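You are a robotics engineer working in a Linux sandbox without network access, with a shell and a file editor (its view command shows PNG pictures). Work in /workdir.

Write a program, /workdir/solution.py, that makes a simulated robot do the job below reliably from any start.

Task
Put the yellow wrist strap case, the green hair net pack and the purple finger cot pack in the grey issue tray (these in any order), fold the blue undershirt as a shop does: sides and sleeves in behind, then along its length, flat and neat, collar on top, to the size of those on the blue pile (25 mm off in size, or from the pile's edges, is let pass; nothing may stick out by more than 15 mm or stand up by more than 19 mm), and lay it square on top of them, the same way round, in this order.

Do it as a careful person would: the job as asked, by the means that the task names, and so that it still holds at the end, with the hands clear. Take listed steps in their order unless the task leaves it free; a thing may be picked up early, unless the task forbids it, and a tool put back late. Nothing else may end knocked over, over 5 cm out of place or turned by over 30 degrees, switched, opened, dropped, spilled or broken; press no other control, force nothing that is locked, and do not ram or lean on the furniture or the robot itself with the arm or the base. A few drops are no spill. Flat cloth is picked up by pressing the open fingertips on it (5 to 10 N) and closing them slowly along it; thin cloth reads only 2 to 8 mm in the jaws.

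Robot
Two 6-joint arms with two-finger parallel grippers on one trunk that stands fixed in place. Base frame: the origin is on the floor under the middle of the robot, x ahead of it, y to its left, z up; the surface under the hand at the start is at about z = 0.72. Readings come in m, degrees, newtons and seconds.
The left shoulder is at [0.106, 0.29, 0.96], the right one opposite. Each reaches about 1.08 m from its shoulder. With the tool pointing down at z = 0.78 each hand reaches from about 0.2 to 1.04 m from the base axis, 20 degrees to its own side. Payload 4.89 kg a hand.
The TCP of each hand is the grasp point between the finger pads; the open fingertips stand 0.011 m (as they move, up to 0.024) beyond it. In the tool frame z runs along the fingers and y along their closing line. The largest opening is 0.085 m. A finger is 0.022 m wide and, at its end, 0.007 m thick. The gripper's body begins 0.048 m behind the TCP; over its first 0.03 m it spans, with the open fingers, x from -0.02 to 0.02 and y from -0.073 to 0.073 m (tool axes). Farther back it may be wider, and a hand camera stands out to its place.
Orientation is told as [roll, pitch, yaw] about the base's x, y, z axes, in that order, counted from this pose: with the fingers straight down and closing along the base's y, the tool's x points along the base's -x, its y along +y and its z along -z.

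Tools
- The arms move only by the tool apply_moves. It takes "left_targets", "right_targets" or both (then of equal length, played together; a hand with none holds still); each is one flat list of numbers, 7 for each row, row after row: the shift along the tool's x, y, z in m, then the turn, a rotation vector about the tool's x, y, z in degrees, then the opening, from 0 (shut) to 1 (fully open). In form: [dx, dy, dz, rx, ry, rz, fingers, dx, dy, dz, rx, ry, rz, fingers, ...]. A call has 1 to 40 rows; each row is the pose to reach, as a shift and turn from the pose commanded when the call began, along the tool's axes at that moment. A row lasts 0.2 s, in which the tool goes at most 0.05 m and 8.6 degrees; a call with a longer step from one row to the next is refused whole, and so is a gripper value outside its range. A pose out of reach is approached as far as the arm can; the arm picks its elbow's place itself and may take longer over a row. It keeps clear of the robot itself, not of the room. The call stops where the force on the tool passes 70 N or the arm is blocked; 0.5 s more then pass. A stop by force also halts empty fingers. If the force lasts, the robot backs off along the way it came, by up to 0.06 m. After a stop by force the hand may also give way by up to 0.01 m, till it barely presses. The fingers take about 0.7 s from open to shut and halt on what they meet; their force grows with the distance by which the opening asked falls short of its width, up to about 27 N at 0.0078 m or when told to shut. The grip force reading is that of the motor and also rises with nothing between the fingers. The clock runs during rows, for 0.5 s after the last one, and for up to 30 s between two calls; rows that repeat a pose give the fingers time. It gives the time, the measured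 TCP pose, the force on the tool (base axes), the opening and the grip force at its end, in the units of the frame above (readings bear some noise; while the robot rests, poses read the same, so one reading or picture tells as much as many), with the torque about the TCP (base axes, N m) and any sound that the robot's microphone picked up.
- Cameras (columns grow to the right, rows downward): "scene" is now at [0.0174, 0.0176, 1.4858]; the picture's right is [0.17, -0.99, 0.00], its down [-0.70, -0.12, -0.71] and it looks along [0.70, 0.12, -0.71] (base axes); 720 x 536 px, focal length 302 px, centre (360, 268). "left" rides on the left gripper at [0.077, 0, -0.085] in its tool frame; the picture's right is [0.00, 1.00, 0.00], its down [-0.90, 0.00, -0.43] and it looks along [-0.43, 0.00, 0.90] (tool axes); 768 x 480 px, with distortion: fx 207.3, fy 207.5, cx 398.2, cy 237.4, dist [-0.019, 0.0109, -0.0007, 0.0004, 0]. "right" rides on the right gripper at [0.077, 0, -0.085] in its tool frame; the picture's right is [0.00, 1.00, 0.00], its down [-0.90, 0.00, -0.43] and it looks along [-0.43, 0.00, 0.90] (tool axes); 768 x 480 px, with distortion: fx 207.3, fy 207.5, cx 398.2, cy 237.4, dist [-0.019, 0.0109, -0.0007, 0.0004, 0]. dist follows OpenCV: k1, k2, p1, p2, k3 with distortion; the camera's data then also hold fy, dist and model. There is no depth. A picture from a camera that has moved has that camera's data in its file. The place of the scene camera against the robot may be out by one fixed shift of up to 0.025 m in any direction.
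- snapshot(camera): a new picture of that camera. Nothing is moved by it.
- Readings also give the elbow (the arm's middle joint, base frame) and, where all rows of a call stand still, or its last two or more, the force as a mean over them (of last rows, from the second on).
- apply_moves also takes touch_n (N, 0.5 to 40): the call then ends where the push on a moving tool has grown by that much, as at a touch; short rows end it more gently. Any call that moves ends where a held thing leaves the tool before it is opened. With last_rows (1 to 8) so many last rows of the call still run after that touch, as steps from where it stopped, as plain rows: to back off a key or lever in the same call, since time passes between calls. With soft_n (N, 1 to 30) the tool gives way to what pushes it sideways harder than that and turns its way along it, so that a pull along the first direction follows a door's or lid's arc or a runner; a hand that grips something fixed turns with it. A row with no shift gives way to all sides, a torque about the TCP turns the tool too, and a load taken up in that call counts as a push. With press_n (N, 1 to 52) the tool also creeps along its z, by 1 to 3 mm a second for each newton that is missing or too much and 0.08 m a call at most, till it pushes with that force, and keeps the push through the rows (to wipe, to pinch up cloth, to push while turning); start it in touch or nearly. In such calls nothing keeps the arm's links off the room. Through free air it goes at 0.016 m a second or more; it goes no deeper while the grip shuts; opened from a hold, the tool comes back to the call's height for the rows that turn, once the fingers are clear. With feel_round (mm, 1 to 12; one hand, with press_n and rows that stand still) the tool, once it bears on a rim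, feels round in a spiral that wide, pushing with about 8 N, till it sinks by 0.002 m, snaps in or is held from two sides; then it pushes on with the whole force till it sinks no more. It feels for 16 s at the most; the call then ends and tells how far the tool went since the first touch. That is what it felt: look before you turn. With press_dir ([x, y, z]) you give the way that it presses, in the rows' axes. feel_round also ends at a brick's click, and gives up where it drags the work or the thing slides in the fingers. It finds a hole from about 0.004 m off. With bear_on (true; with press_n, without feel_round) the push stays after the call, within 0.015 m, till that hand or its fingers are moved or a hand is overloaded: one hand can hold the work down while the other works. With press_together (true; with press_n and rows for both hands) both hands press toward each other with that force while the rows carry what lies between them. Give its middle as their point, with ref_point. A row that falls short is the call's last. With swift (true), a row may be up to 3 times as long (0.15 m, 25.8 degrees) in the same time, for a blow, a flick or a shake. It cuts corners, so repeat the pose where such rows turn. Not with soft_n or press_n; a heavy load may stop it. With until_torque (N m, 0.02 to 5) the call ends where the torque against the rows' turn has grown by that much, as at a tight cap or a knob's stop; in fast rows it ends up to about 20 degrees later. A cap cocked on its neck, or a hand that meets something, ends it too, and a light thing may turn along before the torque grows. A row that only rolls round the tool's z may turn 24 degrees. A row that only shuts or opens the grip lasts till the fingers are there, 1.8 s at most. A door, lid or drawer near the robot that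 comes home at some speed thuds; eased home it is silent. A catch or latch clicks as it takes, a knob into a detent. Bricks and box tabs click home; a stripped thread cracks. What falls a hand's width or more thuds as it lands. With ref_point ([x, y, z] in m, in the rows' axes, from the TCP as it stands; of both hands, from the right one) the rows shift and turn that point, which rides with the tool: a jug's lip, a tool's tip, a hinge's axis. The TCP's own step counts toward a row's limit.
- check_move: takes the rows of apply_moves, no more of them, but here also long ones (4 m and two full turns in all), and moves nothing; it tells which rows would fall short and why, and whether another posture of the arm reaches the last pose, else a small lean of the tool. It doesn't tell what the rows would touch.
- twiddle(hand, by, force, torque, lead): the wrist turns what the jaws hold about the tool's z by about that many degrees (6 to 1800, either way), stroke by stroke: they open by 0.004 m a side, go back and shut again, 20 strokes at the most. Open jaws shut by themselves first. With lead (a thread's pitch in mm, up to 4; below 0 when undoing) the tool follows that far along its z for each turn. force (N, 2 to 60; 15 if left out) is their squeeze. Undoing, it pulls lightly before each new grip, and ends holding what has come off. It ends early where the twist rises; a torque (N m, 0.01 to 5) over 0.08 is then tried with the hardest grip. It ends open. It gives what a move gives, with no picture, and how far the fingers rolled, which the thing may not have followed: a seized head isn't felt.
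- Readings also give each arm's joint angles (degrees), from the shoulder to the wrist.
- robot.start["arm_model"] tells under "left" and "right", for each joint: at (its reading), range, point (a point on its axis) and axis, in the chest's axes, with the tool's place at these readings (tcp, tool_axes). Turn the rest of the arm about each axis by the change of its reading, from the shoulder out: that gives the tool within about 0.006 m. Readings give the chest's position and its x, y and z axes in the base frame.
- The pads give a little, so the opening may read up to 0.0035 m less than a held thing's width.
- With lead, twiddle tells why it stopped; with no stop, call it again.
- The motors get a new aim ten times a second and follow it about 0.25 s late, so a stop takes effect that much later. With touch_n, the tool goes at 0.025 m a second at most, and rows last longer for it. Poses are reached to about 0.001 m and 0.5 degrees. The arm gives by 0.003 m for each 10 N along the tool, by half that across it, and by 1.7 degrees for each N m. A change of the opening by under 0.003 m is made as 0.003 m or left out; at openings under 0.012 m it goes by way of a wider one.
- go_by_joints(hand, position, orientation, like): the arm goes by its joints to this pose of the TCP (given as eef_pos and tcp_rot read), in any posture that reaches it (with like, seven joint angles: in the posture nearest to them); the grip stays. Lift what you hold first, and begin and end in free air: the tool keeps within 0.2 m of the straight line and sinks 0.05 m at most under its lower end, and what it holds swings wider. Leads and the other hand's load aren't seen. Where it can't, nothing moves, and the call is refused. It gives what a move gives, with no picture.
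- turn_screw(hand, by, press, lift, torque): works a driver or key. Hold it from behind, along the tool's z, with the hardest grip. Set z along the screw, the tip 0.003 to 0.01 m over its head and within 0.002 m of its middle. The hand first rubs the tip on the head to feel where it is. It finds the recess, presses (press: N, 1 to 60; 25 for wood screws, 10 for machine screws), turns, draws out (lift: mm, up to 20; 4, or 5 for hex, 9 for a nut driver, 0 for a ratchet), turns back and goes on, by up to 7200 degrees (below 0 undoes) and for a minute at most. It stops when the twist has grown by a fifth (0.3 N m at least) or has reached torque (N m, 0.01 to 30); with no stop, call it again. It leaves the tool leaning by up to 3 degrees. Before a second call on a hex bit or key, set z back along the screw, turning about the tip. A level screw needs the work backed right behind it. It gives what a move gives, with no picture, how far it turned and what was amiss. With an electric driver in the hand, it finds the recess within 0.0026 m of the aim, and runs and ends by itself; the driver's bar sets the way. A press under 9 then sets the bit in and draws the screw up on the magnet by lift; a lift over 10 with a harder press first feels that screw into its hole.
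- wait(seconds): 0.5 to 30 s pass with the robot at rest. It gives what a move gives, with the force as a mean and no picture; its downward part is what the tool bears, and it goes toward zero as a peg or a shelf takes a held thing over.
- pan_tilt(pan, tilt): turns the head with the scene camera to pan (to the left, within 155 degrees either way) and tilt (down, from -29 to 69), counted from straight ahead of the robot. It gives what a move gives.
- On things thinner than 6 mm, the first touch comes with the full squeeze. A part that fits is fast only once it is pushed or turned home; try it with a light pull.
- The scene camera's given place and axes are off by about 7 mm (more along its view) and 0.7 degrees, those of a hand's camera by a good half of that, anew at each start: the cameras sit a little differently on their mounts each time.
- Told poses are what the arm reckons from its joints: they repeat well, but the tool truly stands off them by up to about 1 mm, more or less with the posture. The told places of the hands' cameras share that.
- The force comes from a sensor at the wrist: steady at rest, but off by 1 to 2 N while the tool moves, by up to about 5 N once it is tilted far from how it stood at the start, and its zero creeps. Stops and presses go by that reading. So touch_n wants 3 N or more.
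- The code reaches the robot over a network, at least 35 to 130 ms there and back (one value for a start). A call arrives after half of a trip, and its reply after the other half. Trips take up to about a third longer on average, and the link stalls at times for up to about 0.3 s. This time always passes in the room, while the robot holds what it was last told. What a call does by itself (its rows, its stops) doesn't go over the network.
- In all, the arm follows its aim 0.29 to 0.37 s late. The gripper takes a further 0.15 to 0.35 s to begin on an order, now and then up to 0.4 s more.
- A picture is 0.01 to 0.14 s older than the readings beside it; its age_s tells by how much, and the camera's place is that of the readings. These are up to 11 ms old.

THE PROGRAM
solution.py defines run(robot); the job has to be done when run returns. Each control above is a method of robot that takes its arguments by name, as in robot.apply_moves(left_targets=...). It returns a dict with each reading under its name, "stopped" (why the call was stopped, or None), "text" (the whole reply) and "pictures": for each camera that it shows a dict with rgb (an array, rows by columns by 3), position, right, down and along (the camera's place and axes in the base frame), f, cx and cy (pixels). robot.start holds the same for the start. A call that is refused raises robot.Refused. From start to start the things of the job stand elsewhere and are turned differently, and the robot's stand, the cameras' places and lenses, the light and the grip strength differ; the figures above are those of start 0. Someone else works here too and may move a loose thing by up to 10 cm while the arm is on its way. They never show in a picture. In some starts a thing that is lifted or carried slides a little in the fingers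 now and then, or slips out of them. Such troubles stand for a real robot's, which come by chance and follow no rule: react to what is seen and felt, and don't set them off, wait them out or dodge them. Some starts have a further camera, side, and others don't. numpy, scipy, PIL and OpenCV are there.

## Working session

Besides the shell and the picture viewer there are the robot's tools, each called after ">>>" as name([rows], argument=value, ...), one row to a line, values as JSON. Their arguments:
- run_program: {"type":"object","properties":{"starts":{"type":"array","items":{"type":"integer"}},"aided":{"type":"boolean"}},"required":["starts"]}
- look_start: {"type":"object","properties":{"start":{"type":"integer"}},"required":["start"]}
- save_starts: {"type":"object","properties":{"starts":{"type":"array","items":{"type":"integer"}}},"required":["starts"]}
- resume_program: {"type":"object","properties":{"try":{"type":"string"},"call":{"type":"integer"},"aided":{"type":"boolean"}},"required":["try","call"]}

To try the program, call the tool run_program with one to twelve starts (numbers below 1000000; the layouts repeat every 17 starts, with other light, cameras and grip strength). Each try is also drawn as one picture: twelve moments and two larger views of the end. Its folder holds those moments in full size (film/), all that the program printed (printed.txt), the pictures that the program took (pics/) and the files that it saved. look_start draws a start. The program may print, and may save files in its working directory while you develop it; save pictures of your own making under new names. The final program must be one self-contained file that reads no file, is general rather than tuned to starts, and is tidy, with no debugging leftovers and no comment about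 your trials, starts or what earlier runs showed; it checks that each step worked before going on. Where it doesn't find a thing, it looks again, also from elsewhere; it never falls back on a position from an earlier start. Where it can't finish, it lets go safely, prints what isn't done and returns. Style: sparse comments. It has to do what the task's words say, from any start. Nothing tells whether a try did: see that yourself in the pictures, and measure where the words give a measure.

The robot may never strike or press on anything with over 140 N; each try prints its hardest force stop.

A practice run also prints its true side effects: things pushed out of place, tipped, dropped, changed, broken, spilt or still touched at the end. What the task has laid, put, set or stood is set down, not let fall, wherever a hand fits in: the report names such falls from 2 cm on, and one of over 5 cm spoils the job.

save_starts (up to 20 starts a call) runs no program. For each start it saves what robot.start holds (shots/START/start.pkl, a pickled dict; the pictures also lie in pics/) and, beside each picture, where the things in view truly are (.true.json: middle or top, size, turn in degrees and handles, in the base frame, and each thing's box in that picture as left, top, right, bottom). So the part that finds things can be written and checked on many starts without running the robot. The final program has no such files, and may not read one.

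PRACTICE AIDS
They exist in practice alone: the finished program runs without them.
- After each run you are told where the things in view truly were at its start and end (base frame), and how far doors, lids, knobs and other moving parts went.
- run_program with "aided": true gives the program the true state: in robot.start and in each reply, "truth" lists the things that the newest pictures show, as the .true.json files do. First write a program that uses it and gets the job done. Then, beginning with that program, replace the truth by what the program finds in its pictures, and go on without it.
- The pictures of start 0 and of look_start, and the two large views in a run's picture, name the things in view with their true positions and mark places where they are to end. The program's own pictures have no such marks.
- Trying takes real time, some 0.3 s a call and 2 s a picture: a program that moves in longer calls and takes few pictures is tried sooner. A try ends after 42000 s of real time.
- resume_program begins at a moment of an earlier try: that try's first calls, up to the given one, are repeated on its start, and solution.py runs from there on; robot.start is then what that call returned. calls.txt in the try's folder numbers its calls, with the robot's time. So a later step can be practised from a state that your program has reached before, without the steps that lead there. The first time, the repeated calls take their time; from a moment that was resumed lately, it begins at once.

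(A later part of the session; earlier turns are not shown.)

```bash
cd /workdir && cat parts/f_shirt.py
```

```text
# ---------------------------------------------------------------- the shirt

ROUNDS = 4
HANG = 0.7
NECK_TO_FOLD, FLAP, HEM_GRIP = 0.058, 0.1, 0.032
TRAIL, LAST_PULL = 0.08, 0.03
LET_PASS, FOLDED_HEIGHT, STAND_UP = 0.025, 0.02, 0.019


class Shirt:
    """Spreads the shirt out along the table's front edge, collar to the left, folds it and lays it on the pile."""

    def __init__(self, bench):
        self.bench, self.arms, self.hands = bench, bench.arms, Hands(bench.arms)
        self.arms.obstacles = [bench.tray, bench.pile]
        self.pile_y = bench.pile.corners()[:, 1].max()
        self.mid_y = min(self.pile_y + 0.41, bench.left_end - 0.42)
        self.pile_home, self.on_pile, self.face_up = bench.pile.xy, False, True

    def outline(self, hand, xy, height=0.4, alone=False):
        return Outline(self.bench.look_at(hand, xy, height, alone=alone), self.bench.pile)

    def line(self, span, x, z, speed=0.24, tilt=0.0, skew=(0.0, 0.0)):
        """Carries the cloth taut along the table's edge; `skew` sets the right hand farther and higher."""
        half = math.sqrt(span ** 2 - norm(skew) ** 2) / 2
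        left = self.mid_y + 0.3 if z < 0.45 else min(self.mid_y + 0.22, self.bench.left_end - 0.29)
        self.hands.carry([x, left, z], [x + skew[0], left - 2 * half, z + skew[1]], speed, tilt)

    def comb(self, span, x, z, skew=0.0):
        """Lets the cloth hang in front of the table and draws it up over the edge."""
        self.line(span, -0.05, 0.4, 0.45, skew=(0, skew))
        self.line(span, -0.08, 0.08, 0.45, skew=(0, skew))
        self.arms.level(1)
        self.line(span, 0.05, 0.05, skew=skew * direction(25))
        self.line(span, x, z, skew=skew * direction(25))
        self.hands.check()

    def drape(self, hand):
        """Hangs the shirt from one hand and trails it along the table, to that hand's side."""
        hands, side = self.hands, SIDE[hand]
        start, end = (self.pile_y + 0.18, self.mid_y + 0.29) if hand == "left" else (min(self.mid_y + 0.08, 0.1), self.pile_y + 0.1)
        brush = min(0.31, abs(end - start))
        hands.haul({hand: hands.carrying(hand, [0.2, start, HANG + 0.06], -60 * side)}, 0.5)
        self.arms.level(2)
        hands.check([hand])
        for way, z, yaw in ((0.03, HANG + 0.01, 60), (brush, HANG - 0.11, 75), (abs(end - start), HANG - 0.12 + brush - abs(end - start), 90)):
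            hands.haul({hand: hands.carrying(hand, [0.2, start + way * side, z], -yaw * side)}, 0.3)

    def put_down(self):
        """Lays what the hands hold on the table; tells which of them held it last."""
        arms, hands = self.arms, self.hands
        arms.clear()
        hand = next(filter(hands.holds, HANDS[::-1]), None)
        hands.release([h for h in HANDS if h != hand and arms.pose(h).width < 0.03])
        if hand:
            arms.travel({OTHER[hand]: self.bench.resting(OTHER[hand])})
            self.drape(hand)
            self.lower(hand)
        return hand

    def lower(self, hand):
        hands = self.hands
        hands.haul({hand: hands.carrying(hand, at(hands.tip(hand), 0.05), hands.yaw(hand))})
        hands.release([hand])

    @retried
    def trail(self, hand, angle):
        """Picks the shirt up by its corner toward that heading and drapes it."""
        hands = self.hands
        corner = self.outline("right", [0.25, self.pile_y + 0.25], 0.44, alone=True).extreme(angle)
        shirt = self.outline(hand, corner + [0.03, 0.0], 0.33, alone=True)
        corner = shirt.extreme(angle)
        inward = shirt.inward(corner, 0.07)
        hands.pinch({hand: hands.touching(hand, corner + 0.03 * direction(inward), wrap(inward, 180), 0.035, 0.003)})
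        self.arms.move(hand, by=0.085 * UP)
        self.drape(hand)

    @retried
    def take_diagonal(self):
        """Adds the trailing hem corner to the sleeve in the left hand, and spreads the shirt between the two."""
        hands = self.hands
        for again in range(2):
            if again:
                hands.haul({"right": hands.carrying("right", [0.36, self.pile_y + 0.22, 0.06], hands.yaw("right"))})
                hands.release(["right"])
            corner = self.outline("right", [0.2, self.pile_y + 0.26], 0.36).extreme(-140)
            hands.scoop({"right": hands.scooping("right", corner, [50, 30, 70])})
            self.arms.move("right", by=0.05 * UP)
            self.line(0.58, 0.12, 0.52, 0.45)
            self.comb(hands.stretch(0.585, 0.76) - 0.015, 0.44, 0.16)
            if not Outline(self.bench.look("scene"), self.bench.pile).is_hem(210):
                break
        else:
            raise WrongEnd("the right hand does not get hold of the hem")
        hands.haul({"left": hands.carrying("left", at(hands.tip("left")[:2] - [0.02, 0.1], 0.07), -90)})
        hands.release(["left"])

    @retried
    def take_neck(self):
        """Changes the left hand's grip to the neck, above the right hand's hem corner, and lays the shirt out."""
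        hands = self.hands
        tip, neck = self.outline("left", [0.2, self.mid_y + 0.03], 0.36).sleeve(210)
        seam = unit(tip - neck)
        xy = neck + 0.025 * seam + 0.016 * across(seam)
        hands.pinch({"left": hands.touching("left", xy, heading(hands.tip("right")[:2] - xy), 0.035)})
        hands.carry([0.17, self.mid_y + 0.07, 0.68], [0.25, self.mid_y - 0.17, 0.2], 0.45)
        self.arms.level(2)
        self.line(0.54, 0.12, 0.5, 0.45, skew=(0, 0.1))
        span = hands.stretch(0.56, 0.7)
        self.comb(span - 0.01, 0.37, 0.07, np.interp(span, (0.56, 0.68), (0.03, 0.1)))
        hands.carry(at(hands.tip("left")[:2] - [0, 0.005], 0.045), at(hands.tip("right")[:2] + [0, 0.005], 0.03))
        hands.release()

    @retried
    def fold_far_side(self):
        """Picks the shirt up along the near side's fold and lays it out on its other face, that side folded in."""
        hands = self.hands
        shirt = self.outline("left", [0.24, self.mid_y + 0.2])
        tip, neck = shirt.sleeve(170)
        seam = unit(tip - neck)
        shoulder = shirt.inside(neck + 0.077 * seam, across(seam), 0.021)
        shirt = self.outline("right", [0.24, self.mid_y - 0.22])
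        corner = shirt.extreme(240)
        side = unit(shirt.edge(corner + [0.1, 0.18], 180) - corner)
        hem = shirt.inside(corner - FLAP * across(side), side, 0.022)
        if not 0.5 < norm(shoulder - hem) < 0.64:
            raise Trouble("the shirt does not lie at its full length")
        hands.pinch({"left": hands.touching("left", shoulder, -90, 0.05),
                     "right": hands.touching("right", hem, heading(side), 0.07)})
        span = hands.span()
        self.line(span, 0.2, 0.2, 0.4)
        self.line(span + 0.02, 0.15, 0.52, 0.45)
        span = hands.stretch(0.6, 0.68) - 0.02
        self.comb(span, 0.44, 0.07)
        self.line(span - 0.025, 0.49, 0.05, tilt=-20)
        hands.release()

    @retried
    def fold_near_side(self):
        """Draws the shirt to the table's edge by sleeve and hem corner, and folds them in."""
        hands = self.hands
        shirt = self.outline("left", [0.24, self.mid_y + 0.2])
        sleeve, neck = shirt.sleeve(165)
        inward = shirt.inward(sleeve)
        shirt = self.outline("right", [0.28, self.mid_y - 0.22], 0.44)
        corner = shirt.extreme(230)
        top = neck - [NECK_TO_FOLD, 0.03]
        bottom = shirt.edge(corner + [0.2, 0.1], 0) - [self.bench.pile.width - 0.012, 0]
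        hands.scoop({"left": hands.scooping("left", sleeve, [np.clip(inward, -35, -5)], 0.03),
                     "right": hands.scooping("right", corner, [35, 20, 5], 0.035)})
        over = across(unit(bottom - top))
        grips = np.array([hands.tip(h)[:2] for h in HANDS])
        flaps = (top - grips) @ over
        feet = grips + np.outer(flaps, over) + [0.03 - min(top[0], bottom[0]), 0]
        for part, rise, tilt in ((-1, 0, 20), (-0.55, 0.45, 10), (0.1, 0.65, 0), (0.65, 0.5, -20), (1, 0.03, -40)):
            hands.carry(*[at(foot + part * flap * over, 0.022 + rise * flap)
                          for foot, flap in zip(feet, flaps - [0.035 * (part > 0), 0])], 0.2, tilt)
        hands.check()
        hands.release()

    def take_edge(self, shirt, corners, hands, depth, thickness):
        """Scoops up the edge between two corners, close to them."""
        line, options = unit(corners["right"] - corners["left"]), {}
        for hand in hands:
            inner = corners[hand] + 0.022 * SIDE[hand] * line + depth * across(line)
            reach = np.clip(norm(shirt.edge(inner, heading(line) - 90) - inner), depth - 0.005, 0.07)
            options[hand] = self.hands.scooping(hand, inner - reach * across(line),
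                                                heading(line) + 90 - np.array([0, 15, 30]) * SIDE[hand], reach, thickness)
        self.hands.scoop(options)

    @retried
    def fold_length(self):
        """Lays the hem on the shoulders, away from the tray; gives the shoulders' corners, near and far."""
        hands = self.hands
        shoulders = self.outline("left", [0.18, self.mid_y + 0.22]).shoulders()
        shirt = self.outline("right", [0.18, self.mid_y - 0.22])
        self.take_edge(shirt, {"left": shirt.extreme(225), "right": shirt.extreme(-45)}, HANDS, 0.034, 0.008)
        span = hands.span() + 0.006
        length = norm(shoulders.mean(axis=0) - (hands.tip("left") + hands.tip("right"))[:2] / 2) - HEM_GRIP

        def hold(part, rise, tilt):
            line = unit(shoulders[1] - shoulders[0]) if part > 0.4 else direction(0)
            middle = shoulders.mean(axis=0) - (HEM_GRIP + (1 - part) * length) * across(line)
            hands.carry(*[at(middle + side * span / 2 * line, 0.005 + rise * length / 2) for side in SPAN], 0.24, tilt, 8)

        hold(0.25, 0.66, -10)
        shift = shoulders[1, 1] - max(self.bench.left_end - 0.45, self.pile_y + 0.36)
        if shift > 0:
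            hold(0.39, 1.2, -10)
            shoulders = shoulders - [0, shift]
            hold(0.39, 1.25, -10)
        hold(0.47, 0.97, -10)
        hands.check()
        shoulders = Outline(self.bench.look("left"), self.bench.pile).shoulders()
        for part, rise, tilt in ((0.56, 0.91, -15), (0.75, 0.62, -25), (0.91, 0.32, -35), (1, 0.08, -45)):
            hold(part, rise, (tilt, -10))
        hands.check()
        hands.wipe_off(HANDS, np.array([0.0, 0.045, -0.007]))
        return shoulders

    def way_near(self):
        """The shift that brings the pile within the left hand's reach, yet leaves room for the folded shirt."""
        pile, room = self.bench.pile, self.bench.left_end - 0.8 - self.pile_y
        ways = itertools.product(np.arange(0, min(0.105 - pile.xy[0], -0.005), -0.01), np.arange(0, 0.2, 0.01))
        for way in sorted(ways, key=lambda way: norm(way) + 5 * max(way[1], room)):
            if self.hands.carrying("left", at(pile.point(0.105, 0.1) + way, 0.09), pile.yaw + 90):
                return np.array(way)
        raise Trouble("the left hand does not reach the pile")

    def bring_pile_near(self):
        bench = self.bench
        for _ in range(3):
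            bench.measure_pile()
            pile = self.arms.obstacles[1] = bench.pile
            way = self.way_near()
            if not way.any():
                return
            way += 0.008 * unit(way)
            self.hands.slide("right", pile.xy, way, pile.yaw, pile.height)
            pile.xy = pile.xy + way
        raise Trouble("the pile does not follow the hand")

    def push_pile(self, yaw, size):
        """Pushes on a side of the lowest shirt with the open fingertips, along that heading."""
        arms, pile, way = self.arms, self.bench.pile, direction(yaw)
        distance = (self.pile_home - pile.xy) @ way
        if distance < 0.012:
            return
        poses = [Pose(at(pile.xy - (size / 2 + 0.035) * way, 0.009) - tip_drop(TOOL_DOWN, JAW) * axes[:, 2], axes, JAW)
                 for axes in (turn(at(-across(way), 0), lean) @ tool(wrap(yaw - 45, 180) + 45) for lean in (30, 20, 10))]
        pose = next((pose for pose in poses if arms.reaches("right", pose.but(by=0.14 * UP))), poses[-1])
        arms.travel({"left": self.bench.resting("left"), "right": pose.but(by=0.14 * UP)})
        arms.go({"right": pose}, 0.24)
        arms.move("right", by=at((distance + 0.028) * way, 0), speed=0.12)
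        arms.move("right", by=at(-0.02 * way, 0))
        arms.move("right", by=0.14 * UP)
        arms.play()
        pile.xy = pile.xy + distance * way

    def push_pile_home(self):
        pile = self.bench.pile
        for _ in range(3):
            if norm(self.pile_home - pile.xy) < 0.03:
                return
            self.push_pile(pile.yaw - 90, pile.width)
            self.push_pile(pile.yaw, pile.length)
            view = self.bench.look_at("right", pile.xy + [0.06, 0], 0.5)
            blue = ndimage.binary_fill_holes(view.mask("blue") & view.covered_by(pile, 0.06))
            for blob in blobs(opened(blue, 8), 10000)[:1]:
                pile.xy = Box.around(view.before(view.grid[blob], pile.height), pile.height).xy
        raise Trouble("the pile does not follow the hand")

    @retried
    def lay_on_pile(self, shoulders):
        """Turns the packet over by its shoulders, lays it short of the pile and draws it flat onto it."""
        self.bring_pile_near()
        hands, pile = self.hands, self.bench.pile
        shirt = self.outline("left", shoulders.mean(axis=0) - [-0.04, 0.14], alone=True)
        packet = Box.around(shirt.view.before(shirt.points, 0.012), 0.03)
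        shoulders, missing = shirt.shoulders(), HANDS
        along = direction(packet.yaw % 180)
        for depth in (0.042, 0.052, 0.062):
            self.take_edge(shirt, dict(zip(HANDS, shoulders[::-1])), missing, depth, 0.014)
            missing = [h for h in HANDS if self.arms.width(h) < 0.006]
            if not missing:
                break
            hands.release(missing)
        else:
            raise Trouble("hem and shoulders do not come up together")
        grips = np.array([hands.tip(h)[:2] for h in HANDS])
        goals = np.array([pile.point(v @ along + 0.02, -v @ across(along)) for v in grips - packet.xy])
        radius = (grips.mean(axis=0) - packet.xy) @ along + packet.length / 2
        goals[0] -= 0.012 * direction(pile.yaw)
        span, turned = hands.span(), heading(goals[0] - goals[1])

        def hang(xy, z, line, tilt=0.0):
            hands.carry(at(xy + direction(line) * span / 2, z), at(xy - direction(line) * span / 2, z), 0.24, tilt, 8)

        line = heading(grips[0] - grips[1])
        for cos, sin in map(direction, (10, 25, 60, 90)):
            hang(grips.mean(axis=0) - radius * (1 - cos) * along, 0.01 + radius * sin, line)
        end = goals.mean(axis=0) - LAST_PULL * direction(pile.yaw - 30)
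        hang(grips.mean(axis=0) - radius * along, radius + 0.1, line + 20)
        hang(end - (radius + 0.04) * direction(pile.yaw), radius + 0.1, turned)
        hands.check()
        span -= np.clip((hands.tension() - 4) * 0.0015, -0.004, 0.02)
        for angle, trail in ((95, 0.06), (60, TRAIL), (30, TRAIL), (15, TRAIL / 2)):
            cos, sin = (radius - trail) * direction(angle)
            hang(end + (cos - radius) * direction(pile.yaw), pile.height + 0.01 + sin, turned)
        hang(end, pile.height + 0.032, turned, -20)
        hands.check()
        hands.release(["left"])
        hands.haul({"right": hands.carrying("right", at(goals[1], pile.height + 0.03), hands.yaw("right"),
                                            30 * unit(pile.xy - goals[1]))}, 0.15)
        hands.check(["right"])
        hands.wipe_off(["right"], at(0.05 * direction(pile.yaw - 8), -0.008))
        self.on_pile = True

    def survey(self):
        arms, pile, cameras = self.arms, self.bench.pile, []
        leans = [turn(at(direction(pile.yaw - 90), 0), lean) @ tool(pile.yaw + 90, -6) for lean in (0, 10, 20, 30)]
        for place in ((0.06, 0.025), (0.0, -0.035), (-0.06, 0.025)):
            poses = [Pose(at(pile.point(*place), pile.height + 0.33) - axes @ EYE, axes, JAW) for axes in leans]
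            arms.travel({"left": self.bench.resting("left"),
                         "right": next((pose for pose in poses if arms.reaches("right", pose)), poses[0])})
            arms.level(1)
            arms.play()
            cameras.append(self.bench.look("right").camera)
        return Relief(cameras, pile)

    def pat(self, place):
        """Presses on the folded shirt, at a place given along and across the pile."""
        arms, pile = self.arms, self.bench.pile
        room = np.array([pile.length / 2 - 0.025, pile.width / 2 - 0.018])
        pose = self.hands.carrying("right", at(pile.point(*np.clip(place, -room, room)), pile.height),
                                   pile.yaw + 90 * (room - np.abs(place)).argmin(), width=0.02)
        if pose:
            pose = pose.but(at(pose.p, tip_drop(pose.axes, pose.width) + pile.height + 0.007))
            arms.travel({"right": pose.but(by=0.045 * UP)})
            arms.go({"right": pose}, 0.12)
            arms.move("right")
            arms.move("right", by=0.045 * UP)

    def smooth(self):
        """Pats down what stands up, and measures the shirt against the pile."""
        pile, relief = self.bench.pile, self.survey()
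        for limit in (0.029, 0.034):
            lumps = sorted(relief.lumps(limit)[:6], key=heading)
            if not lumps:
                break
            for place in lumps:
                self.pat(place)
            relief = self.survey()
        edges = relief.bounds() * SPAN[:, None] - [pile.length / 2, pile.width / 2]
        self.face_up = relief.printed
        if not self.face_up:
            raise Trouble("the collar is not on top")
        if max(np.abs(edges).max(), np.abs(edges.sum(axis=0)).max()) > LET_PASS:
            raise Trouble("the folded shirt does not match the pile's edges")
        if relief.lumps(FOLDED_HEIGHT + STAND_UP):
            raise Trouble("the folded shirt does not lie flat")

    @retried
    def take_off_pile(self):
        self.push_pile_home()
        pile = self.bench.pile
        xy = pile.point(0.1, 0.08 if self.face_up else -0.08)
        self.hands.pinch({"right": self.hands.touching("right", xy, pile.yaw, 0.04, pile.height + 0.008)})
        self.arms.move("right", by=0.1 * UP, speed=0.2)
        self.hands.haul({"right": self.hands.carrying("right", at(pile.xy, 0.45), pile.yaw)})
        self.hands.check(["right"])
        self.on_pile = False

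    def start_over(self, wrong_end):
        """Hangs the shirt by what was its lowest corner, till the left hand holds a sleeve."""
        if self.on_pile:
            self.take_off_pile()
            wrong_end = True
        hand = self.put_down()
        self.push_pile_home()
        if not hand:
            hand = "right"
            self.trail(hand, -130)
            self.lower(hand)
        self.trail("left", -90 * SIDE[hand])
        if (hand == "right") == wrong_end:
            self.lower("left")
            self.trail("left", -90)

    def fold_and_lay(self):
        self.bench.robot.pan_tilt(pan=0, tilt=35)
        failure = None
        for _ in range(ROUNDS):
            try:
                if failure:
                    print(f"Starting the shirt over: {failure}.")
                    self.start_over(isinstance(failure, WrongEnd))
                else:
                    self.trail("left", 120)
                self.take_diagonal()
                self.take_neck()
                self.fold_far_side()
                self.fold_near_side()
                self.lay_on_pile(self.fold_length())
                return self.smooth()
            except Trouble as trouble:
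                failure = trouble
        raise failure
```

```bash
cd /workdir && cat parts/e_cloth.py; cat parts/g_run.py; cat parts/dbg.py; cat dev/m0.py dev/m1.py dev/m2.py
```

```text
# ---------------------------------------------------------------- handling cloth

PRESS, GIVE = 8.0, 0.0003
FINGERTIP = 0.024
EXTRA_TILTS = sorted(itertools.product(itertools.product((0, -12, 12, -26, 26), repeat=2), repeat=2), key=norm)


def retried(step):
    """Repeats a step whose grip finds no cloth."""
    def attempt(*args):
        for _ in range(2):
            with contextlib.suppress(Missed):
                return step(*args)
        return step(*args)
    return attempt


class Hands:
    """Picks up, carries and lets go of cloth. Points are those of the fingertips."""

    def __init__(self, arms):
        self.arms = arms

    def tip(self, hand):
        pose = self.arms.pose(hand)
        return pose.p + FINGERTIP * pose.axes[:, 2]

    def span(self):
        return norm(self.tip("left") - self.tip("right"))

    def yaw(self, hand):
        return self.arms.pose(hand).yaw()

    def eased(self, hand, tip, axes, width):
        """The pose with the fingertips there that leans the least from these axes, or None."""
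        outward = at(direction(self.arms.bearing(hand, tip)), 0)
        for lean in sorted(range(-48, 91, 3), key=abs):
            leaning = turn(np.cross(outward, UP), lean) @ axes
            pose = Pose(tip - FINGERTIP * leaning[:, 2], leaning, width)
            if leaning[2, 2] < tip[2] - 0.5 and all(self.arms.reaches(hand, pose.but(by=m * outward)) for m in SPAN * 0.012):
                return pose
        return None

    def carrying(self, hand, tip, yaw, tilt=(0.0, 0.0), width=0.0):
        """`tilt` tips the fingers that way by that many degrees, as far as the walls allow."""
        for aside in (0, 15, 30, 45) if np.abs(self.arms.walls - tip[1]).min() < 0.4 else (0,):
            lean = np.add(tilt, [0, aside * SIDE[hand]])
            pose = self.eased(hand, np.array(tip), turn(at(-across(lean), 0), norm(lean)) @ tool(yaw), width)
            if pose:
                return pose
        return None

    def haul(self, goals, speed=0.24):
        """Queues straight moves, raised where they pass the tray or the pile."""
        arms = self.arms
        if None in goals.values():
            raise Trouble("the hands do not reach far enough to handle the shirt")
        arms.level()
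        first = len(arms.queue["left"])
        arms.go(goals, speed)
        for hand in goals:
            arms.queue[hand][first:] = map(self.raised, arms.queue[hand][first:])

    def raised(self, pose):
        return pose.but(by=max(0.0, self.arms.overlap(pose, 1.5) + 0.004) * UP)

    def carry(self, left, right, speed=0.24, tilt=0.0, splay=0.0):
        """Moves both hands, their jaws square to the line between them, tipped forward and inward."""
        line, best = heading(np.subtract(right, left)), (-math.inf, {"left": None})

        @functools.cache
        def option(hand, extra):
            tip, inward = left if hand == "left" else right, at(SIDE[hand] * direction(line), 0)
            attitude = (self.yaw(hand) + wrap(line - self.yaw(hand), 90),
                        np.broadcast_to(tilt, 2)[HANDS.index(hand)] * direction(line + 90) + splay * inward[:2] + extra)
            pose = self.carrying(hand, tip, *attitude)
            if pose and pose.axes[:, 2] @ inward > 0:
                pose = self.carrying(hand, tip + FINGERTIP * (pose.axes[:, 2] @ inward) * inward, *attitude)
            return pose and self.raised(pose)

        for extras in EXTRA_TILTS:
            poses = {h: option(h, extra) for h, extra in zip(HANDS, extras)}
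            if all(poses.values()):
                best = max(best, (self.arms.gap(poses, False), poses), key=lambda b: b[0])
            if best[0] > 0.025:
                break
        self.haul(best[1], speed)

    def free(self, hand, pose):
        return self.arms.reaches(hand, pose.but(by=-0.01 * UP)) and self.arms.overlap(pose) < 0.008

    def touching(self, hand, xy, yaw, width, floor=0.0):
        for spin, lean in itertools.product((0, 25, -25, 50, -50, 90, -90), (0, 10, -10, 20, -20, 30, -30, 40, -40)):
            axes = tool(yaw + spin, lean)
            pose = Pose(at(xy - 0.02 * axes[:2, 2], floor - 0.0005 + tip_drop(axes, width)), axes, width)
            if self.free(hand, pose) and self.arms.reaches(hand, pose.but(by=0.085 * UP)):
                return pose
        raise Trouble(f"the {hand} hand cannot get at the cloth at {np.round(xy, 2)}")

    def descend(self, poses):
        arms = self.arms
        arms.go({h: pose.but(by=0.008 * UP) for h, pose in poses.items()}, 0.16)
        arms.go(poses)

    def press(self, poses):
        """Sets the open fingertips down; gives the poses in which they press hard enough."""
        arms = self.arms
        arms.travel({h: pose.but(by=0.085 * UP) for h, pose in poses.items()})
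        self.descend(poses)
        for _ in range(5):
            arms.play()
            missing = {h: PRESS - arms.force(h)[2] for h in poses}
            pressed = {h: arms.pose(h).but(by=-GIVE * missing[h] * UP) for h in poses}
            if max(missing.values()) < 3:
                break
            arms.go(pressed)
        return pressed

    def pinch(self, poses):
        """Presses the open fingertips on flat cloth and shuts them along it."""
        arms, pressed = self.arms, self.press(poses)
        for part in (0.8, 0.5, 0.0) if max(pose.width for pose in poses.values()) > 0.052 else (0.0,):
            for hand, pose in pressed.items():
                rise = tip_drop(pose.axes, pose.width * part) - tip_drop(pose.axes, pose.width)
                arms.move(hand, pose.p + rise * UP, width=pose.width * part)
        self.check_grip(poses, poses)

    def slide(self, hand, xy, way, yaw, floor):
        """Slides what lies under the open fingertips."""
        arms = self.arms
        arms.go(self.press({hand: self.touching(hand, xy, yaw, 0.07, floor)}))
        arms.move(hand, by=at(way, 0), speed=0.1)
        arms.play(press_n=PRESS, press_dir=(-UP @ arms.pose(hand).axes).tolist())
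        arms.move(hand, by=0.06 * UP, speed=0.2)

    def scooping(self, hand, corner, headings, depth=0.04, thickness=0.005, floor=0.0):
        """Ways in which one fingertip stays on the cloth while the other sweeps its corner up against it."""
        ways = []
        for rank, inward in enumerate(headings):
            for lean in (0, 10, -10, 20, -20):
                poses = []
                for width in np.linspace(depth + 0.012, 0.7 * thickness, 5):
                    tilt = math.degrees(math.asin(min(thickness / width, 0.57)))
                    cos, sin = direction(tilt)
                    axes = turn(at(direction(inward - 90), 0), tilt) @ tool(wrap(inward + 90, 180), lean)
                    middle = at(corner + direction(inward) * (depth - width * cos / 2),
                                floor - 0.0015 + (0.007 + width / 2) * sin + 0.011 * abs(axes[2, 0]))
                    poses.append(Pose(middle - tip_drop(TOOL_DOWN, width) * axes[:, 2], axes, width))
                upright = self.carrying(hand, middle + 0.006 * UP, poses[0].yaw(), lean * direction(poses[0].yaw()))
                if upright and all(self.free(hand, pose) for pose in poses):
                    poses[-1].width = 0.0
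                    ways.append((abs(lean) + 12 * rank, [poses[0].but(by=0.07 * UP)] + poses + [upright]))
        if not ways:
            raise Trouble(f"the {hand} hand cannot get at the corner at {np.round(corner, 2)}")
        return ways

    def scoop(self, options):
        """One hand after the other scoops and stands upright again, in ways that leave room between the arms."""
        arms = self.arms

        def cost(choice):
            poses, gap = {h: arms.pose(h) for h in HANDS} | {h: way[0] for h, (_, way) in zip(options, choice)}, 0.03
            for hand, (_, way) in zip(options, choice):
                for poses[hand] in (way[0], *way[-2:]):
                    gap = min(gap, arms.gap(poses, False))
            return sum(rank for rank, _ in choice) - 2000 * gap

        ways = {h: way for h, (_, way) in zip(options, min(itertools.product(*options.values()), key=cost))}
        arms.travel({h: way[0] for h, way in ways.items()})
        for hand, way in ways.items():
            self.descend({hand: way[1]})
            arms.level(1)
            for pose in way[2:-1]:
                arms.go({hand: pose}, rows=2)
            self.check_grip([hand], ways)
            arms.go({hand: way[-1]}, 0.2)
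            arms.level()

    def holds(self, hand):
        return self.arms.pose(hand).width == 0 and self.arms.width(hand) >= 0.0008

    def check(self, hands=HANDS):
        """Runs what is queued, and makes sure that these hands hold cloth."""
        arms = self.arms
        stopped = arms.play()
        if max(map(arms.width, hands)) > 0.012:
            arms.level(2)
            arms.play()
        if stopped or not all(map(self.holds, hands)):
            raise Trouble("a move was stopped" if stopped else "the cloth is not in the jaws")

    def check_grip(self, hands, to_open):
        try:
            self.check(hands)
        except Trouble as trouble:
            self.release(to_open)
            raise Missed(trouble) from None

    def stretch(self, least, most):
        """Draws the hands apart till the cloth between them is taut; gives its length."""
        for _ in range(2):
            line = self.tip("left") - self.tip("right")
            self.check()
            step = unit(line) * (most - norm(line)) / 2
            self.arms.go({h: self.arms.pose(h).but(by=step * SIDE[h]) for h in HANDS}, 0.2)
            self.arms.play(touch_n=3)
            if self.span() > least:
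                return self.span()
        raise Trouble("the hands do not hold the shirt by its ends")

    def tension(self):
        return (self.arms.force("right") - self.arms.force("left")) @ unit(self.tip("left") - self.tip("right")) / 2

    def glide(self, ways, width, speed):
        """Shifts the fingertips as far as they reach; the hands keep their attitude where they can."""
        def goal(hand, way):
            for tip in np.linspace(self.tip(hand) + way, self.tip(hand), 5):
                pose = (self.eased(hand, tip, self.arms.pose(hand).axes, width)
                        or self.carrying(hand, tip, self.yaw(hand), width=width))
                if pose:
                    return pose
            return None

        self.haul({h: goal(h, way) for h, way in ways.items()}, speed)

    def release(self, hands=HANDS):
        """Opens, draws the fingers out from under the cloth and lifts them."""
        arms = self.arms
        arms.level()
        arms.go({h: arms.pose(h).but(width=0.035, by=0.012 * abs(arms.pose(h).axes[2, 1]) * UP) for h in hands})
        self.glide({h: at(-0.05 * arms.pose(h).axes[:, 2], 0.008) for h in hands}, 0.035, 0.15)
        self.glide({h: 0.075 * UP for h in hands}, 0.035, 0.24)
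        arms.level()

    def wipe_off(self, hands, way):
        """Lets go of an edge and strokes it flat with the inner fingers."""
        arms = self.arms
        arms.go({h: arms.pose(h).but(width=arms.width(h) + 0.01) for h in hands})
        self.glide({h: way + 0.012 * abs(arms.pose(h).axes[2, 1]) * UP for h in hands}, 0.028, 0.08)
        self.release(hands)


# ---------------------------------------------------------------- the job

class Job:
    def __init__(self, robot):
        self.robot, self.bench, self.packs = robot, Bench(robot), None

    def attempt(self, step, what):
        try:
            step()
            self.bench.arms.play()
            return True
        except (Trouble, self.robot.Refused) as trouble:
            print(f"Not done: {what} ({trouble}).")
            self.bench.arms.clear()
            return False

    def stow_packs(self):
        self.bench.find_table()
        self.bench.find_pile()
        self.packs = Packs(self.bench)
        self.packs.stow()

    def move_tray(self, place):
        if place and not self.packs.move_tray(place):
            raise Trouble("the tray does not follow the hand")
        self.withdraw()

    def withdraw(self):
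        """Sets down what a hand still holds, and takes both hands away."""
        arms = self.bench.arms
        for hand in HANDS:
            if arms.squeezes(hand):
                arms.move(hand, at(arms.pose(hand).p, 0.03), speed=0.2)
                arms.play(touch_n=4)
                arms.move(hand, width=arms.width(hand) + 0.01)
            arms.move(hand, by=max(0.0, 0.15 - arms.pose(hand).p[2]) * UP)
        arms.travel({hand: self.bench.resting(hand) for hand in HANDS})

    def do(self):
        if self.attempt(self.stow_packs, "the packs into the tray, and so the undershirt too"):
            self.attempt(lambda: self.move_tray(self.packs.parking()), "the tray out of the undershirt's way")
            shirt = Shirt(self.bench)
            if not self.attempt(shirt.fold_and_lay, "the undershirt folded and laid on the pile"):
                self.attempt(shirt.put_down, "the undershirt back on the table")
            self.attempt(shirt.push_pile_home, "the pile back in its place")
            self.attempt(lambda: self.move_tray(self.packs.home), "the tray back in its place")
        if self.bench.left_end:
            self.attempt(self.withdraw, "the hands back at rest")


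def run(robot):
    Job(robot).do()


import time as _time, pickle as _pickle, traceback as _tb
def _log(*a): print(*a, file=open('log.txt', 'a'))
STRICT = True
class Spy:
    def __init__(s, robot):
        s.r = robot; s.start = robot.start; s.t0 = _time.time(); s.n = 0; s.shirt = None; s.things = {}; s.bench = None; s.Refused = robot.Refused; s.k = 0
        s.note(robot.start); print('wall', _time.strftime('%H:%M:%S'))
    def note(s, r):
        for t in r.get('truth') or []:
            s.things[t['name']] = t
            if t['name'] == 'blue undershirt': s.shirt = t
    def keys(s): return s.bench.arms.local(s.shirt['own_corners'] + [s.shirt['neck']])
    def state(s):
        b = s.bench; a = b.arms; bx = lambda q: q and [*map(float, q.xy), float(q.yaw), float(q.length), float(q.width), float(q.height)]
        return dict(origin=a.origin.tolist(), frame=a.frame.tolist(), left_end=b.left_end and float(b.left_end), tray=bx(b.tray), pile=bx(b.pile), shift={h: np.array(v).tolist() for h, v in b.mount.items()})
    def __getattr__(s, name):
        def call(**kw):
            l = getattr(s.r, name)(**kw); s.note(l); a = s.bench.arms; s.n += name != 'snapshot'
            head = f"#{s.n} [{_time.time()-s.t0:.0f}s t={l.get('time_s')}]"
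            if name == 'snapshot':
                s.k += 1; p = dict(l['pictures'][kw['camera']]); cv2.imwrite(f'v{s.k:03d}.png', np.array(p.pop('rgb'))[..., ::-1])
                _pickle.dump(dict(pic=p, name=kw['camera'], reading={k: v for k, v in a.reading.items() if k != 'pictures'}, truth=l.get('truth'), **s.state()), open(f'v{s.k:03d}.pkl', 'wb'))
                t = [t for t in l.get('truth') or [] if t['name'] == 'blue undershirt']
                _log(f'  snap v{s.k:03d}', kw['camera'], *([np.round(s.keys(), 3).tolist(), 'top', t[0]['top_z']] if t else []), *['P%.3f,%.3f,%d' % (*a.local(q['centre'])[:2], q['yaw']) for q in l.get('truth') or [] if q['name'].startswith('folded')])
            else:
                hs = [h for h in HANDS if h + '_targets' in kw]
                _log(head, name if name != 'apply_moves' else len(kw[hs[0] + '_targets']) // 7, *[f'{k}={v}' for k, v in kw.items() if 'targets' not in k and k not in ('swift', 'press_dir')],
                      *[f"|{h[0]} {np.round(a.local(l[h+'_eef_pos']),3).tolist()} F{np.round(l[h+'_wrist_force'] @ a.frame, 1).tolist()} w{l[h+'_gripper_width']}".replace(', ', ',') for h in hs], ('STOP ' + l['stopped'][10:70]) if l['stopped'] else '')
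            if STRICT and l.get('stopped') and 'touch_n' not in kw and 'held thing' not in l['stopped']: raise RuntimeError(l['stopped'] + str([l[h + k] for h in HANDS for k in ('_joint angles', '_eef_pos', '_tcp_rot')]))
            return l
        return call
def restore(b, robot, d):
    b.robot, b.arms = robot, Arms(robot); a = b.arms; a.set_frame(np.array(d['origin']), np.array(d['frame'])); b.left_end = d['left_end']; a.walls = np.array([-1.412, 0.012]) + d['left_end'] if d['left_end'] else a.walls
    b.mount = {h: list(np.array(v).reshape(-1, 3)) for h, v in d['shift'].items()}; b.tray, b.pile = [d[k] and Box(*d[k]) for k in ('tray', 'pile')]
    for h in HANDS:
        if a.width(h) < 0.02 and a.reading[h + '_finger_force'] > 2: a.sent[h].width = 0.0
    return b
def begin(robot, state=None):
    if robot.start['time_s'] > 1: state = STATES[min(STATES, key=lambda t: abs(t - robot.start['time_s']))]
    r = Spy(robot); r.bench = restore(Bench.__new__(Bench), r, state) if state else Bench(r); return r.bench
def logged(f):
    def run(robot):
        try: f(robot)
        except Exception: _log('FAIL', *[f'{q.name}:{q.lineno}' for q in _tb.extract_tb(__import__('sys').exc_info()[2])], _tb.format_exc().splitlines()[-1])
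    return run
_play = Arms.play
def _spyplay(s, **kw):
    q = {h: list(s.queue[h]) or [s.sent[h]] for h in HANDS}
    try: return _play(s, **kw)
    except Trouble:
        n = max(map(len, q.values())); P = [{h: q[h][min(i, len(q[h]) - 1)] for h in HANDS} for i in range(n)]; G = [s.gap(p) for p in P]; i = int(np.argmin(G))
        _log('gaps', np.round(G, 2).tolist(), *[(h, np.round(p.p, 3), np.round(p.axes[:, 2], 2), s.links(h, p.p, p.axes) is not None, round(s.roll(h, p))) for h, p in P[i].items()]); raise
Arms.play = _spyplay
_slide = Packs.slide
def _spyslide(s, *a):
    v = _slide(s, *a); _log('slide', v.round(4)); return v
Packs.slide = _spyslide
_survey = Shirt.survey
def _spysurvey(s):
    try: return _survey(s)
    finally: _log('SURVEY', s.bench.robot.k)
Shirt.survey = _spysurvey
def PEEK(s): pass
STAGES=['trail','take_diagonal','take_neck','fold_far_side','fold_near_side','fold_length','lay_on_pile','smooth']
def chain(robot,first,last='smooth',arg=None):
    s=Shirt(begin(robot))
    for n in STAGES[STAGES.index(first):STAGES.index(last)+1]: arg=getattr(s,n)(*([] if arg is None else [arg]))
    return s
def _stage(n,f):
    def g(s,*a):
        s.arms.play(); _log('STAGE',n,'t',s.arms.reading['time_s'],a[0].round(4).tolist() if n=='lay_on_pile' else None); return f(s,*a)
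    return g
for _n in STAGES+['take_off_pile']: setattr(Shirt,_n,_stage(_n,getattr(Shirt,_n)))
_fal=Shirt.fold_and_lay
def _spyfal(s): _log('STATE',s.bench.robot.state()); return _fal(s)
Shirt.fold_and_lay=_spyfal
def _tinit(s,*a): _log('TROUBLE',type(s).__name__,*a,*[f'{q.name}:{q.lineno}' for q in _tb.extract_stack()[-5:-1]])
Trouble.__init__=_tinit
ROUNDS=2
_smooth=Shirt.smooth
def _nosmooth(s):
    try: _smooth(s)
    except Trouble: pass
Shirt.smooth=_nosmooth
@logged
def run(robot):
    r=Spy(robot); j=Job(r); r.bench=j.bench; j.do()
def PEEK(s): s.arms.play(); s.bench.look('scene')
@logged
def run(robot):
    t=round(robot.start['time_s'])
    if t==241:
        s=chain(robot,'lay_on_pile','lay_on_pile',np.array([[0.0493, 0.1548], [0.3225, 0.1359]])); s.survey()
        for k in (1,-1): s.stroke((0.02,0.04*k),(0.17,0.1*k))
        s.survey()
        for k in (1,-1): s.stroke((-0.05,0.01*k),(-0.08,0.125*k))
        s.push_pile_home(); s.survey()
RUNS={'049_34':[240.6],'049_37':[225.6]}
```

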